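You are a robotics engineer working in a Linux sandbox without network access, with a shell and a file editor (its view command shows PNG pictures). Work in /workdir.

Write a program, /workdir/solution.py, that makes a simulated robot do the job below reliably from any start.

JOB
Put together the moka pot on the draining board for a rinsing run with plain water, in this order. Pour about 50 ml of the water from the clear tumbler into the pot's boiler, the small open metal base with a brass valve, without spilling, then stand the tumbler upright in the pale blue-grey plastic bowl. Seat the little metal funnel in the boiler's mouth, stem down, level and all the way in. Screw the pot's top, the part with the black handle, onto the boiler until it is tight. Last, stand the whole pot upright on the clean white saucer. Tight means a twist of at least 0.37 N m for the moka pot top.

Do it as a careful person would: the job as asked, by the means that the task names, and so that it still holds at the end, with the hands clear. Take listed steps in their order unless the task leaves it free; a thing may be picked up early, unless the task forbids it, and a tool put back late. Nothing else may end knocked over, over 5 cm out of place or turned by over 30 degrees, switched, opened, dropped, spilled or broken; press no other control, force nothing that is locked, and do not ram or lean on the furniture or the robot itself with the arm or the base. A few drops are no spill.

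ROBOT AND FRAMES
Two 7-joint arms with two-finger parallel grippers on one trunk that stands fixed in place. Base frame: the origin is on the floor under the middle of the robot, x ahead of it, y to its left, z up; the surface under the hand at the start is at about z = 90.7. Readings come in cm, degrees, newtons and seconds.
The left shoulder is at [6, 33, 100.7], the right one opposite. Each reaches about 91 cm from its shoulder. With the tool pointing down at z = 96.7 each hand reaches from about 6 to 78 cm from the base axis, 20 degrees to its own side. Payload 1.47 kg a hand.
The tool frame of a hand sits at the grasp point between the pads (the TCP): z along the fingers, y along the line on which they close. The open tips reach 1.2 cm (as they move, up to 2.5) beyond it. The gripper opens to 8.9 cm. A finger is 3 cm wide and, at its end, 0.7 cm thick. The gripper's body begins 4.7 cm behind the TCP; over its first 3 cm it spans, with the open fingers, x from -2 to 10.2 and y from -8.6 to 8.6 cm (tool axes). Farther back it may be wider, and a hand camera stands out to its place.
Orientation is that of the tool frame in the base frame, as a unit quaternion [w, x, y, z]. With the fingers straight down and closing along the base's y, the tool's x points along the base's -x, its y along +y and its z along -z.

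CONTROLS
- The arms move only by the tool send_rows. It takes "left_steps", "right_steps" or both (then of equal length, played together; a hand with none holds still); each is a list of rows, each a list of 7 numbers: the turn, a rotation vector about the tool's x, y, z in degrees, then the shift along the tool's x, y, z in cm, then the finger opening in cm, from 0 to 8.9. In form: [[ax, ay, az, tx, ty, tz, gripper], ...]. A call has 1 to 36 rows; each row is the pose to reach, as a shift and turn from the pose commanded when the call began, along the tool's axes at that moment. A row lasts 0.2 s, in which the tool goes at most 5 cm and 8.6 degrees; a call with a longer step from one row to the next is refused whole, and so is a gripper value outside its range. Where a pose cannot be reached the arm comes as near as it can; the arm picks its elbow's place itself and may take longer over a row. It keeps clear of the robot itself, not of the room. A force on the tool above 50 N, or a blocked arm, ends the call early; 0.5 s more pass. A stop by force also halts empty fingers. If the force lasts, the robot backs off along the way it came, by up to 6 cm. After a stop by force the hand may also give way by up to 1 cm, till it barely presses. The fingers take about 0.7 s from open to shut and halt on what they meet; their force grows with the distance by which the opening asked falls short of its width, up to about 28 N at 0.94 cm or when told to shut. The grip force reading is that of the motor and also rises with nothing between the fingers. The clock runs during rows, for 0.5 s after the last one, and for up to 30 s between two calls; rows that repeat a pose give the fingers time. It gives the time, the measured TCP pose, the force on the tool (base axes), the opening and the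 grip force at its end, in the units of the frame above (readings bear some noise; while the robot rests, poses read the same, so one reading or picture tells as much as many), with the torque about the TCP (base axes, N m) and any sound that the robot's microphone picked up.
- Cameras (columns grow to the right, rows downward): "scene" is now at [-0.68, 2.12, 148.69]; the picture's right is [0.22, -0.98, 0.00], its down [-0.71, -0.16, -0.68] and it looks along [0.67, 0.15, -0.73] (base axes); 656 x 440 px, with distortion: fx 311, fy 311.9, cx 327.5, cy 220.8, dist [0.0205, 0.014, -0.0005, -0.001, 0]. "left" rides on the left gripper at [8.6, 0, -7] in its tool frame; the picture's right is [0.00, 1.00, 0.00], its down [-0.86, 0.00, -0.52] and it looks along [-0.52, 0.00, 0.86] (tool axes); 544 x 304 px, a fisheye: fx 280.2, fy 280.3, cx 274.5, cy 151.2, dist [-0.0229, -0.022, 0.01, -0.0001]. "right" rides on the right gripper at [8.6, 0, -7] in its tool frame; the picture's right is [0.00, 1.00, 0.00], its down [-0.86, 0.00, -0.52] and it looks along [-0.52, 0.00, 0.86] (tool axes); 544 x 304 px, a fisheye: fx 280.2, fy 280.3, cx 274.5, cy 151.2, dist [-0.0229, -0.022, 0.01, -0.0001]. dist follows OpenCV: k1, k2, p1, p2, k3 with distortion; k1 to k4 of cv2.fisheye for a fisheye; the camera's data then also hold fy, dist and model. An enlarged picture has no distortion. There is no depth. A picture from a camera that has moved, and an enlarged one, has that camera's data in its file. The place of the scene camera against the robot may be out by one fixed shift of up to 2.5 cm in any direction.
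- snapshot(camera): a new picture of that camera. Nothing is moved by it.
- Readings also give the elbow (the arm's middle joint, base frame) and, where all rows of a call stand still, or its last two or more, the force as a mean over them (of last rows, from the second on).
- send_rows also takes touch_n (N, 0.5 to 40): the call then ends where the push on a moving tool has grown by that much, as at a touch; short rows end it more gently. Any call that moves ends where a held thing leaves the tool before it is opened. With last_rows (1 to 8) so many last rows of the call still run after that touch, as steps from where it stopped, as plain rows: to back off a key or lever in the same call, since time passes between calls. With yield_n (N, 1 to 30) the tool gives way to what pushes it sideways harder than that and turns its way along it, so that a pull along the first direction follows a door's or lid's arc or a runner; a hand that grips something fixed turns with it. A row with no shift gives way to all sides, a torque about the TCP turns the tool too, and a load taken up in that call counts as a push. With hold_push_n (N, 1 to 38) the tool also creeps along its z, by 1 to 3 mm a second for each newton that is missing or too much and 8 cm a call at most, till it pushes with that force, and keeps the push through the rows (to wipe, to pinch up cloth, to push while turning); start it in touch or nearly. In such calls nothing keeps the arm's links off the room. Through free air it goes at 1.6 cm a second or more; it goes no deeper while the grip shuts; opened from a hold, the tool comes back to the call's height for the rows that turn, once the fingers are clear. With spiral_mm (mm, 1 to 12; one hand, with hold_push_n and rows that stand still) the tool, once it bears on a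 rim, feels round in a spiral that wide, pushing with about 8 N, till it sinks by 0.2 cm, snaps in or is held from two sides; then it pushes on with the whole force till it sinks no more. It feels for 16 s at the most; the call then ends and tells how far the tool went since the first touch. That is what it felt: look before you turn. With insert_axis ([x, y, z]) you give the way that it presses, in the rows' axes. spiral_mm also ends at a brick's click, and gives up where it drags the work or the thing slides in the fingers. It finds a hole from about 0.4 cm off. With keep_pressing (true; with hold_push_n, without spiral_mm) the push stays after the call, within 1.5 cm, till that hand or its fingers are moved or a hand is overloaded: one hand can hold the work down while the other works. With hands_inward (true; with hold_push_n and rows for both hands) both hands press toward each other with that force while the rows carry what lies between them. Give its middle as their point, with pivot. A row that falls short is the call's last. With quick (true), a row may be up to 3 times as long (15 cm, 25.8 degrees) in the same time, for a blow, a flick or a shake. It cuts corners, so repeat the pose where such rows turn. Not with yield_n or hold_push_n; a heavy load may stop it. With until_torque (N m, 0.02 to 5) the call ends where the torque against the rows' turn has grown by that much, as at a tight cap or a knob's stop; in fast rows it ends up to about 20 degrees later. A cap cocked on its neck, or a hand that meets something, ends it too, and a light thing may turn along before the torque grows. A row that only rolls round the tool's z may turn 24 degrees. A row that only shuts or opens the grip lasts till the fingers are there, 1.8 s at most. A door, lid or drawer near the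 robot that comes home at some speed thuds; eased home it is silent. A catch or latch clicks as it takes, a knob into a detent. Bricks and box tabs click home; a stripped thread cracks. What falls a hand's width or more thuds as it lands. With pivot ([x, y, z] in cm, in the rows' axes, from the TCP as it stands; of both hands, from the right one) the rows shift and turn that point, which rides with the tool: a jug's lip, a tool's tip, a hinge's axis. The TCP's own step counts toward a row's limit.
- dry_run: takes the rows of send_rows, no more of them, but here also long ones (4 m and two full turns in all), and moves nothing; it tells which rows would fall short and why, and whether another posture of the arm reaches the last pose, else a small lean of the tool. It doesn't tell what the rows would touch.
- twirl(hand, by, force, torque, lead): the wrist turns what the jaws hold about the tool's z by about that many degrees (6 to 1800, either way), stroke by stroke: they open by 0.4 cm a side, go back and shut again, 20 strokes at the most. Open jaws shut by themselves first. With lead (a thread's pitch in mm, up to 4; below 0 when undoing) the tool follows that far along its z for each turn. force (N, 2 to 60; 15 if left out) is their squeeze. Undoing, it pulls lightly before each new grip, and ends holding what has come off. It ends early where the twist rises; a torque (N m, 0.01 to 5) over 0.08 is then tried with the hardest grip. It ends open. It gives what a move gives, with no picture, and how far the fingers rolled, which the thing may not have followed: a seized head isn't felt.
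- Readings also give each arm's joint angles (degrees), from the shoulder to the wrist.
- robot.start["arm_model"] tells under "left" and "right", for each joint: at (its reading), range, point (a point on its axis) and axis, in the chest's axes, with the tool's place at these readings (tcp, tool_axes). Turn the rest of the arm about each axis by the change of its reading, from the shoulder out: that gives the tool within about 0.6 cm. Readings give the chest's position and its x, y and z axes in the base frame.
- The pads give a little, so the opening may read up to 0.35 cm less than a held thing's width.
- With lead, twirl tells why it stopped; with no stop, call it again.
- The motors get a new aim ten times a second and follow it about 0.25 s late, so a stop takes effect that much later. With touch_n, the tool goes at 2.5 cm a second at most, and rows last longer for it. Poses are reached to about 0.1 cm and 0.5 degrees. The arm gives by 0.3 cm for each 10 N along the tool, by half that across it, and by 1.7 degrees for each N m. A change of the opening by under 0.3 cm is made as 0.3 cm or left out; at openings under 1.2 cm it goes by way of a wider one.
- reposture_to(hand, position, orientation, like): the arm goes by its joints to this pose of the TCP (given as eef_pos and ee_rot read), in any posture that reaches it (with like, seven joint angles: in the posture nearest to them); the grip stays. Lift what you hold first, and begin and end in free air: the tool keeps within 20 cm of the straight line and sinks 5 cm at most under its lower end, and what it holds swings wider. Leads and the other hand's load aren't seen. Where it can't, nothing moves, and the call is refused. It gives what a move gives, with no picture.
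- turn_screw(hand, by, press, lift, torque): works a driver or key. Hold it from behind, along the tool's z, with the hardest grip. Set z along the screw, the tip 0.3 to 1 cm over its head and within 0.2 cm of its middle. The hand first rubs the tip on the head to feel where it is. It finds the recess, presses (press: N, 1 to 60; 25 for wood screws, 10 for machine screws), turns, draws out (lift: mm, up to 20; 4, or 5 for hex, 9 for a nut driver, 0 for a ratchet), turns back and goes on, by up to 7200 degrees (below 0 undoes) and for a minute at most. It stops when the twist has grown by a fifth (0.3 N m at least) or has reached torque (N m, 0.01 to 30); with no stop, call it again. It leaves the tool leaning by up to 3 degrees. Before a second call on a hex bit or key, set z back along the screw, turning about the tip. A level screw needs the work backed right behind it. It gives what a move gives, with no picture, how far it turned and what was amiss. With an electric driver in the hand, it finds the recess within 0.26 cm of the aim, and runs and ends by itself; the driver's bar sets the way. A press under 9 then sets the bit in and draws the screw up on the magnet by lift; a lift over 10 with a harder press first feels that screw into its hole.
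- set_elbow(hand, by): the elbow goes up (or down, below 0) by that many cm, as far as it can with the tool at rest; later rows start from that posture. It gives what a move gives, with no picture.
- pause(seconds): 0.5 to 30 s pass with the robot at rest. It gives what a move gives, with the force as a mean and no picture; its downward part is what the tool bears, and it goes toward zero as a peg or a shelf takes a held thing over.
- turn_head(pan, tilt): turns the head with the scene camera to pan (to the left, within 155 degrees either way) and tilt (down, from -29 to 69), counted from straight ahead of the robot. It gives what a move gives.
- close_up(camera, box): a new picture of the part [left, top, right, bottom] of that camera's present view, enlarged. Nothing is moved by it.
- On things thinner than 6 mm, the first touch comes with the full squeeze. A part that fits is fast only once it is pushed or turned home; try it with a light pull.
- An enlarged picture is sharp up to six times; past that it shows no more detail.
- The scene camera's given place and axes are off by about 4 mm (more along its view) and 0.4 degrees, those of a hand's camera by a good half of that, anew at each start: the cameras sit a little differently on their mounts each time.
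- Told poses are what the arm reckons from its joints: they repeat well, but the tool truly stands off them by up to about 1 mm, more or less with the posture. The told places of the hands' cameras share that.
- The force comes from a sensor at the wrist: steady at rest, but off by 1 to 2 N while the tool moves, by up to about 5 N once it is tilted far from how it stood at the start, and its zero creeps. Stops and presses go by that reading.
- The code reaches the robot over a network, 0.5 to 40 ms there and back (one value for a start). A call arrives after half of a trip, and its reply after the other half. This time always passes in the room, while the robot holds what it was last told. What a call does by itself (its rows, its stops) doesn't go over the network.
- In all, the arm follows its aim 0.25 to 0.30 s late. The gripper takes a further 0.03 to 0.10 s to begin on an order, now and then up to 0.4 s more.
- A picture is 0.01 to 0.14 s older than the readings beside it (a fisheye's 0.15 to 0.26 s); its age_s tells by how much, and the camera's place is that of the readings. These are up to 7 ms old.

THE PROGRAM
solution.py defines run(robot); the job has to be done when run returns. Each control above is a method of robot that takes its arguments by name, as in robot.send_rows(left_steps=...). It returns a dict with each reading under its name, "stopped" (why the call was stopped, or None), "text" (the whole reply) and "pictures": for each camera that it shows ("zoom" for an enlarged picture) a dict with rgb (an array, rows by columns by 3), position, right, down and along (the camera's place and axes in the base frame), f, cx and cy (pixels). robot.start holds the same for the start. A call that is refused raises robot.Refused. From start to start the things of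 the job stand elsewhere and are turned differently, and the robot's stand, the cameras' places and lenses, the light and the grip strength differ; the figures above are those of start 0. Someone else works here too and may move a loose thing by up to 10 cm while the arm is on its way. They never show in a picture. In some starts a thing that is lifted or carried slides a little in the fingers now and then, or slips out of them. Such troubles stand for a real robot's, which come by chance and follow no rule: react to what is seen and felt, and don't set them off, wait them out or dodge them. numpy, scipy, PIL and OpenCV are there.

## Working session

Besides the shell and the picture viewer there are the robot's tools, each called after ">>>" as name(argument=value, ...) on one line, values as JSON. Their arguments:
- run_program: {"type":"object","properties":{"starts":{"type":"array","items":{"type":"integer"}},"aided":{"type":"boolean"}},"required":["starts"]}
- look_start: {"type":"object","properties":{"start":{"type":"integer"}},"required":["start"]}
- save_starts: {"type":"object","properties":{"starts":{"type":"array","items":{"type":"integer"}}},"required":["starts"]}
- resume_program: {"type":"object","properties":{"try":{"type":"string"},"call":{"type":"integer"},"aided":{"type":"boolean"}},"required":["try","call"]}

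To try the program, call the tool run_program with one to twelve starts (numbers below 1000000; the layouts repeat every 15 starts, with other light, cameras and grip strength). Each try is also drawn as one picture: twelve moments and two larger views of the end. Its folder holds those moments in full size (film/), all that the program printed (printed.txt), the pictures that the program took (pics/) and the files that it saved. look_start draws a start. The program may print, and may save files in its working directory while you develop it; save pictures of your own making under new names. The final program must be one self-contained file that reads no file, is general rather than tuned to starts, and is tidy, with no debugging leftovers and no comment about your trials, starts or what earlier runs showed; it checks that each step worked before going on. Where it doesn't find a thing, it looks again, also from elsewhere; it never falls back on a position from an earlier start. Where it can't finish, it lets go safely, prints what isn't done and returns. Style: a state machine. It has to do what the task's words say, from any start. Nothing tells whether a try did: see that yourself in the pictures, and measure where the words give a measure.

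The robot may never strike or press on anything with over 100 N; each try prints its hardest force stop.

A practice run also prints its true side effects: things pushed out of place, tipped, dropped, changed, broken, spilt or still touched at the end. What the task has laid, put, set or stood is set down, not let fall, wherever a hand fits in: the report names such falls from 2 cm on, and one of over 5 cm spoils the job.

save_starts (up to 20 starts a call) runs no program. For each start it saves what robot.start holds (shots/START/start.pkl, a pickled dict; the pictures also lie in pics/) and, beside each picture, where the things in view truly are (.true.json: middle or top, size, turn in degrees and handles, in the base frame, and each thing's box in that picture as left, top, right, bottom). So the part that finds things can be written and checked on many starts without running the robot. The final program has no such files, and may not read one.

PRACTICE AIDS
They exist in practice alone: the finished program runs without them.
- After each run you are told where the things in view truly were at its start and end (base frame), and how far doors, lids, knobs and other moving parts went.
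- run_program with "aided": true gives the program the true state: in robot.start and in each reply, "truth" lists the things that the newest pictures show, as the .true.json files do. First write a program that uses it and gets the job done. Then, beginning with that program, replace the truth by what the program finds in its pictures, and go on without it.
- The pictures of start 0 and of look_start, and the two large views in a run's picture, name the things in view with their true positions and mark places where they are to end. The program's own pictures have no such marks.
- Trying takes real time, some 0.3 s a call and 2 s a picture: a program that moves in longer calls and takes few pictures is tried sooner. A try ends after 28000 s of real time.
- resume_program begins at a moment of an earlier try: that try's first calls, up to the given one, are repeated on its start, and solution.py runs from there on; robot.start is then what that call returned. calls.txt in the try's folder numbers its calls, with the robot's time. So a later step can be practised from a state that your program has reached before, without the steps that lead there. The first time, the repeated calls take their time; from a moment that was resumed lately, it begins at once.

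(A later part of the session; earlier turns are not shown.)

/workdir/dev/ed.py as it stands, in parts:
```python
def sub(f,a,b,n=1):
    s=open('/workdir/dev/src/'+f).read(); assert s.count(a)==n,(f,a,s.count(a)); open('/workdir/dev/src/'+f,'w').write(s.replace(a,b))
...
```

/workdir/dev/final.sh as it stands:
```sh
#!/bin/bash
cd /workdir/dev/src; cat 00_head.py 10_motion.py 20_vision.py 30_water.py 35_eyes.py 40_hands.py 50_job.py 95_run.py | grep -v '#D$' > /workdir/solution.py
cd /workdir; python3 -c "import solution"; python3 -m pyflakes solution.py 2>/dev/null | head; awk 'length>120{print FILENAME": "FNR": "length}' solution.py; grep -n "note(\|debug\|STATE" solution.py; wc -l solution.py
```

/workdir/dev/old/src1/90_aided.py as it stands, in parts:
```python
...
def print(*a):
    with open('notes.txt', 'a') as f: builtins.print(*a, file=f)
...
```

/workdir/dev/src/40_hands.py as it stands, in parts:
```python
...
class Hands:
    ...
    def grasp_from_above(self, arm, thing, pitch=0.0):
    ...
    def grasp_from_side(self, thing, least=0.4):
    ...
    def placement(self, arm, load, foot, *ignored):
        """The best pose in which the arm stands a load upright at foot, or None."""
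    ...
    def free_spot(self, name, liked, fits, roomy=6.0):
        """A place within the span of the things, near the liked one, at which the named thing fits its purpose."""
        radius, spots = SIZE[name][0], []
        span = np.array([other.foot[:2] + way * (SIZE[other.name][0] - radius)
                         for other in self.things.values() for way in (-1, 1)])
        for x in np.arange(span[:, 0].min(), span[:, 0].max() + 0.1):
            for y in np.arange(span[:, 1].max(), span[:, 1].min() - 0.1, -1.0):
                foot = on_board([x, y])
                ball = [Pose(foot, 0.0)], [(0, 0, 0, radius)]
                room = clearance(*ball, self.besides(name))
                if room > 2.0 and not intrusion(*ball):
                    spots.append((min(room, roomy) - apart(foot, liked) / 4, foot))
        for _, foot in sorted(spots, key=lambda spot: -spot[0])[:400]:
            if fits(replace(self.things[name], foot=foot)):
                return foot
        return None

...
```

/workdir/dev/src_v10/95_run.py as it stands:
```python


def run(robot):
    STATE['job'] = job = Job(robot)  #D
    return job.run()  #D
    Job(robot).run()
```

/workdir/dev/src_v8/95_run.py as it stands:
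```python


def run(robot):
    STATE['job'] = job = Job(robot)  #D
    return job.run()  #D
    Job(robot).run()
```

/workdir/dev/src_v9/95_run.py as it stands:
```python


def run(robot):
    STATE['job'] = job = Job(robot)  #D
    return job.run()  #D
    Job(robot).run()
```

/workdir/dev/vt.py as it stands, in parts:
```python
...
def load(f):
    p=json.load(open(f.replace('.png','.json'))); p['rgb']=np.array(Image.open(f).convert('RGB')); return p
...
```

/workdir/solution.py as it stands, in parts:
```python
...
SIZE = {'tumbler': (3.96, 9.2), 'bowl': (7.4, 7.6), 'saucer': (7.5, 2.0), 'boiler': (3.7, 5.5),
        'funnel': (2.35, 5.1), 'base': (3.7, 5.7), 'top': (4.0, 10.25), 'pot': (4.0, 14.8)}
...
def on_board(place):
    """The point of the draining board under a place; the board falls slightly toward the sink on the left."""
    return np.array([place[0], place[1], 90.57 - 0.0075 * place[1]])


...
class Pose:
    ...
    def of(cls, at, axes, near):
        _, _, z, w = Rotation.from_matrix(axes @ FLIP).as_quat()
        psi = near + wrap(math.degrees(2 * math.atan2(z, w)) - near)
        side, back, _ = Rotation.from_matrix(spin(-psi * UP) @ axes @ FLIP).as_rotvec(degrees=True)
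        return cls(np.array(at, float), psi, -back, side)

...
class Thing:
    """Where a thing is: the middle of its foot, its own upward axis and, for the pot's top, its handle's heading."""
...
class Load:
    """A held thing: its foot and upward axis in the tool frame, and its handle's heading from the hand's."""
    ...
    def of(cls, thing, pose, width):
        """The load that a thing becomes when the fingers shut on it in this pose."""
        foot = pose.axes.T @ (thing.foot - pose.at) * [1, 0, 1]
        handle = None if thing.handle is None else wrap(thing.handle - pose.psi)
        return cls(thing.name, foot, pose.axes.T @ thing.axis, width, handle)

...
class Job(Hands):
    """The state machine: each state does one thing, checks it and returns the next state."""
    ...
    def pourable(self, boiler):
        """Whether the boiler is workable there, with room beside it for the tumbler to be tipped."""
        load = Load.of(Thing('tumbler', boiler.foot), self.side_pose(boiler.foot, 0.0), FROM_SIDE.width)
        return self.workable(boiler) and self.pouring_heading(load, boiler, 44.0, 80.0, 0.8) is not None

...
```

View /tmp/a.png

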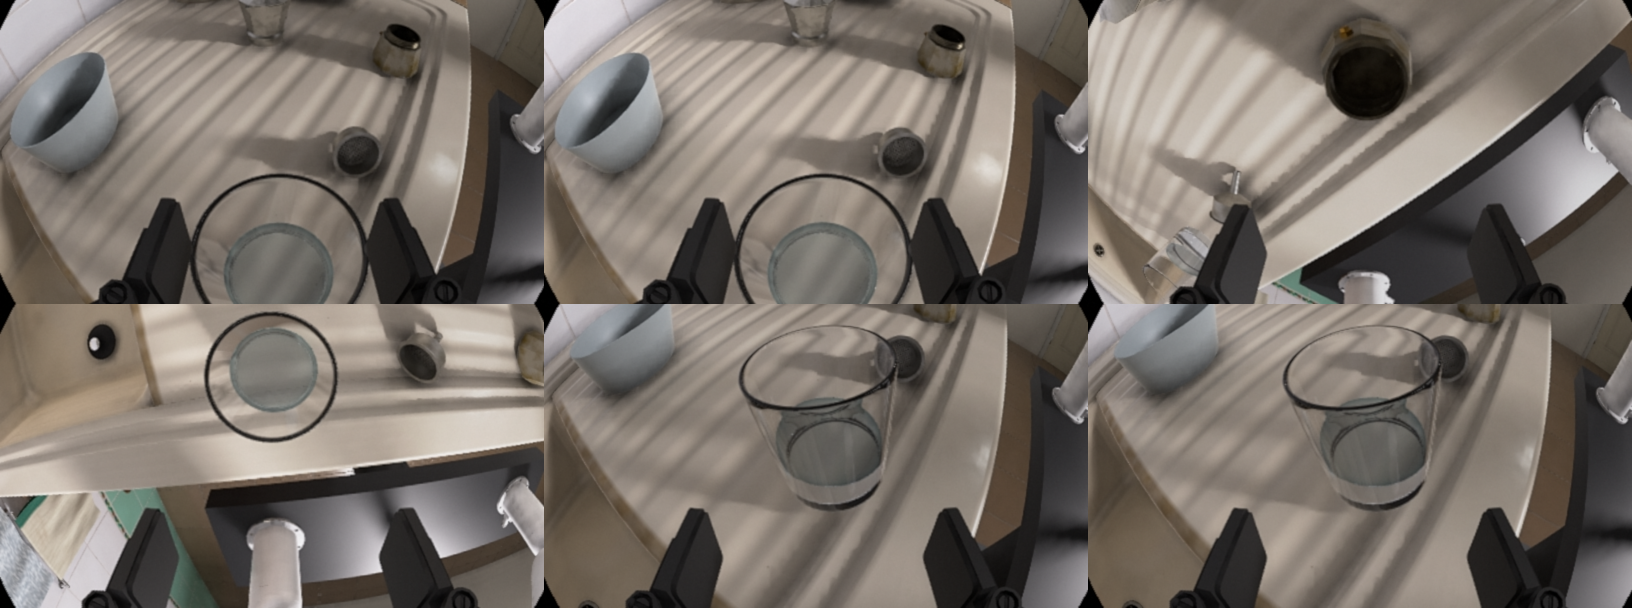

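```bash
cd /workdir/dev; python3 - <<'E'
from ed import *
sub('40_hands.py','''        span = np.array([other.foot[:2] + way * (SIZE[other.name][0] - radius)
                         for other in self.things.values() for way in (-1, 1)])
        for x in np.arange(span[:, 0].min(), span[:, 0].max() + 0.1):
            for y in np.arange(span[:, 1].max(), span[:, 1].min() - 0.1, -1.0):
''','''        span = np.array([other.foot[:2] + way * SIZE[other.name][0]
                         for other in self.things.values() for way in (-1, 1)])
        low, high = span.min(0) + radius + 0.6, span.max(0) - radius
        for x in np.arange(low[0], high[0]):
            for y in np.arange(high[1], low[1], -1.0):
''')
E
bash final.sh; cp /workdir/solution.py /tmp/new_s.py; cp final_v2.py /tmp/old_s.py; cp final_v2.py /workdir/solution.py; ls /workdir/shots | head -40 | tr '\n' ' '
cat > /tmp/spots.py <<'E'
import sys, pickle, glob, numpy as np
sys.path.insert(0,'/tmp')
import old_s, new_s
from dataclasses import replace
L={ # tumbler, boiler, funnel, saucer, top, bowl
7:((40.8,30),(39.3,17.8),(50,11.6),(46.1,-21),(56,1.9),(64.7,29.1)),
8:((56.6,11.4),(41.1,8.7),(44.9,21.5),(42.2,-7.2),(56,-2.3),(61.1,27.5)),
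9:((47.4,27.7),(60.9,13.2),(49.3,9.6),(68,-22.3),(66,0),(76.3,27.8)),
10:((48.5,17),(38.5,5.3),(39.4,-14.8),(48.8,-28.6),(50.7,-11.9),(68.1,9.3)),
11:((50.5,38.6),(47.7,12.9),(42,.2),(59.8,-17.7),(61,4.7),(72,21.1)),
12:((42.2,30.9),(51.5,8.3),(49.4,-4.1),(53.2,-25.6),(58.2,-6.9),(69.5,30.7)),
13:((46.6,25.6),(38.3,-4.6),(56.7,-3.3),(54.3,-30.9),(52.6,-11.9),(61.9,26.2)),
14:((45.7,26.9),(50.2,-14.3),(53,10.6),(51.9,-29.6),(61,-6.6),(76,27)),
0:((54.1,30.8),(42.8,10.3),(65.7,-11.3),(45.9,-13.5),(61,3.1),(70.3,24.6)),
1:((44,34.7),(42.3,15.7),(40,.5),(54.6,-17),(56,6.6),(67.5,38.8)),
2:((47.8,34.3),(54,17.6),(39.3,20.2),(49,-21.3),(56,1.2),(69.6,32.8)),
3:((46.5,27.2),(42.3,5.7),(36.6,18.7),(44.6,-20.9),(56,1),(68.2,26.3)),
4:((61,25.6),(38.5,7.7),(36.6,-16.1),(57.8,-29.6),(56,-5.5),(55.8,9.9)),
5:((56.9,40.2),(42.5,10.5),(43.1,.9),(57.8,-20),(58.2,-1.9),(68.7,21.4)),
6:((42.4,22),(51.1,7.9),(45.9,-4.1),(45.6,-22.8),(61,-8.4),(67.3,8.3))}
start=pickle.load(open(sorted(glob.glob('/workdir/shots/*/start.pkl'))[0],'rb'))
class R: pass
R.start=start
def plan(m,P):
    j=m.Job(R); out=[]
    j.things={n:m.Thing(n,m.on_board(p),-90. if n=='top' else None) for n,p in zip(('tumbler','boiler','funnel','saucer','top','bowl'),P)}
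    def shift(name,liked,fits):
        for pitch in (0.,12.,24.):
            for arm in j.arms:
                if not j.grasp_from_above(arm,j.things[name],pitch): continue
                f=j.free_spot(name,liked,lambda mv: fits(mv) and j.grasp_from_above(arm,mv,pitch))
                if f is not None:
                    j.things[name]=replace(j.things[name],foot=f); out.append(f'{name}->{f[0]:.1f},{f[1]:.1f} p{pitch:.0f}'); return
        out.append(name+' NONE')
    if not j.pourable(j.things['boiler']): shift('boiler',(43.,5.),j.pourable)
    if j.grasp_from_side(j.things['tumbler']) is None: shift('tumbler',(45.,25.),lambda mv:j.grasp_from_side(mv,1.5))
    t=j.things['tumbler']; g=j.grasp_from_side(t)
    if g is None: return out+['no grasp']
    j.left.load=j.left.as_taken=m.Load.of(t,g,7.33)
    f=j.free_spot('tumbler',t.foot,lambda mv:j.placement(j.left,j.left.load,mv.foot),roomy=3.)
    out.append('aside NONE' if f is None else f'aside {f[0]:.1f},{f[1]:.1f}')
    if f is not None:
        j.left.load=None; t=j.things['tumbler']=replace(t,foot=f)
        ok=[p for p in (15.,25.,35.,0.) if (g:=j.grasp_from_above(j.left,t,p)) and j.placement(j.left,m.Load.of(t,g,0.),j.things['bowl'].foot+5*m.UP,'tumbler','bowl')]
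        out.append(f'stow {ok[:1]} side {j.grasp_from_side(t) is not None}')
    return out
from multiprocessing import Pool
def both(k): return k,plan(old_s,L[k]),plan(new_s,L[k])
if __name__=='__main__':
    with Pool(4) as p:
        for k,a,b in p.map(both,sorted(L)): print(k,L[k][0],a,'|',b)
E
timeout 200 python3 /tmp/spots.py
```

```text
1838 solution.py
0 1 10 11 12 13 14 2 3 4 5 6 7 8 9 0 (54.1, 30.8) ['aside 54.4,30.8', 'stow [15.0] side True'] | ['aside 54.0,30.8', 'stow [15.0] side True']
1 (44, 34.7) ['aside 44.4,34.2', 'stow [15.0] side True'] | ['aside 44.2,34.2', 'stow [15.0] side True']
2 (47.8, 34.3) ['boiler->42.9,5.5 p0', 'aside 47.7,34.2', 'stow [15.0] side True'] | ['boiler->42.2,5.5 p0', 'aside 47.5,34.2', 'stow [15.0] side True']
3 (46.5, 27.2) ['aside 47.0,26.7', 'stow [15.0] side True'] | ['aside 46.8,26.7', 'stow [15.0] side True']
4 (61, 25.6) ['aside 61.0,25.6', 'stow [15.0] side True'] | ['aside 60.8,25.6', 'stow [15.0] side True']
5 (56.9, 40.2) ['aside 56.5,40.2', 'stow [15.0] side True'] | ['aside 57.4,40.2', 'stow [15.0] side True']
6 (42.4, 22) ['aside 42.1,22.0', 'stow [15.0] side True'] | ['aside 42.7,22.0', 'stow [15.0] side True']
7 (40.8, 30) ['aside 41.0,29.5', 'stow [15.0] side True'] | ['aside 41.2,29.5', 'stow [15.0] side True']
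8 (56.6, 11.4) ['tumbler->38.7,30.9 p0', 'aside 38.7,30.9', 'stow [15.0] side True'] | ['tumbler->39.3,30.9 p0', 'aside 39.3,30.9', 'stow [15.0] side True']
9 (47.4, 27.7) ['boiler->47.1,-2.5 p0', 'aside 47.9,27.2', 'stow [25.0] side True'] | ['boiler->47.7,-2.5 p0', 'aside 48.0,27.2', 'stow [25.0] side True']
10 (48.5, 17) ['aside 48.8,17.0', 'stow [15.0] side True'] | ['aside 48.4,17.0', 'stow [15.0] side True']
11 (50.5, 38.6) ['aside 50.4,38.6', 'stow [15.0] side True'] | ['aside 50.2,38.6', 'stow [15.0] side True']
12 (42.2, 30.9) ['aside 42.2,31.1', 'stow [15.0] side True'] | ['aside 42.8,31.1', 'stow [15.0] side True']
13 (46.6, 25.6) ['aside 47.0,25.6', 'stow [15.0] side True'] | ['aside 46.2,25.6', 'stow [15.0] side True']
14 (45.7, 26.9) ['boiler->45.4,0.7 p0', 'aside 46.2,26.4', 'stow [25.0] side True'] | ['boiler->46.0,0.7 p0', 'aside 46.3,26.4', 'stow [25.0] side True']
```

```bash
cd /workdir/dev; cat final.sh; bash final.sh; wc -l /workdir/solution.py; diff final_v2.py /workdir/solution.py
```

```text
#!/bin/bash
cd /workdir/dev/src; cat 00_head.py 10_motion.py 20_vision.py 30_water.py 35_eyes.py 40_hands.py 50_job.py 95_run.py | grep -v '#D$' > /workdir/solution.py
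cd /workdir; python3 -c "import solution"; python3 -m pyflakes solution.py 2>/dev/null | head; awk 'length>120{print FILENAME": "FNR": "length}' solution.py; grep -n "note(\|debug\|STATE" solution.py; wc -l solution.py
1838 solution.py
1838 /workdir/solution.py
197c197
<     def balls(self):
---
>     def balls(self, sag=0.0):
203c203
<         return [(*(self.foot + self.axis * h + r), 0.0) for h in (0, height / 2, height) for r in ring]
---
>         return [(*(self.foot + self.axis * h + r), 0.0) for h in (-sag, height / 2, height) for r in ring]
289c289
<         return hand_balls(opening or self.reading('opening')) + (self.load.balls() if self.load else [])
---
>         return hand_balls(opening or self.reading('opening')) + (self.load.balls(self.sag()) if self.load else [])
426a427,430
>     def sag(self):
>         """How much lower than believed the load may hang: a tumbler held from the side can slide down to its rim."""
>         return 7.0 if self.load.name == 'tumbler' and self.load.aslant and self.has_slid() else 0.0
> 
1154c1158
<         span = np.array([other.foot[:2] + way * (SIZE[other.name][0] - radius)
---
>         span = np.array([other.foot[:2] + way * SIZE[other.name][0]
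1156,1157c1160,1162
<         for x in np.arange(span[:, 0].min(), span[:, 0].max() + 0.1):
<             for y in np.arange(span[:, 1].max(), span[:, 1].min() - 0.1, -1.0):
---
>         low, high = span.min(0) + radius + 0.6, span.max(0) - radius
>         for x in np.arange(low[0], high[0]):
>             for y in np.arange(high[1], low[1], -1.0):
1311c1316,1317
<         pose = self.hover(arm, foot, psi, 2.2)
---
>         sag = arm.sag()
>         pose = self.hover(arm, foot, psi, 2.2 + sag)
1315c1321
<         if not (-0.7 < early < 0.9 if on else -1.5 < early < 2.0):
---
>         if not (-0.7 < early < 0.9 if on else -1.5 < early < 2.0 + sag):
1322c1328
<         self.travel(arm, arm.load.standing(foot + 2.2 * UP, psi))
---
>         self.travel(arm, arm.load.standing(foot + (2.2 + arm.sag()) * UP, psi))
```

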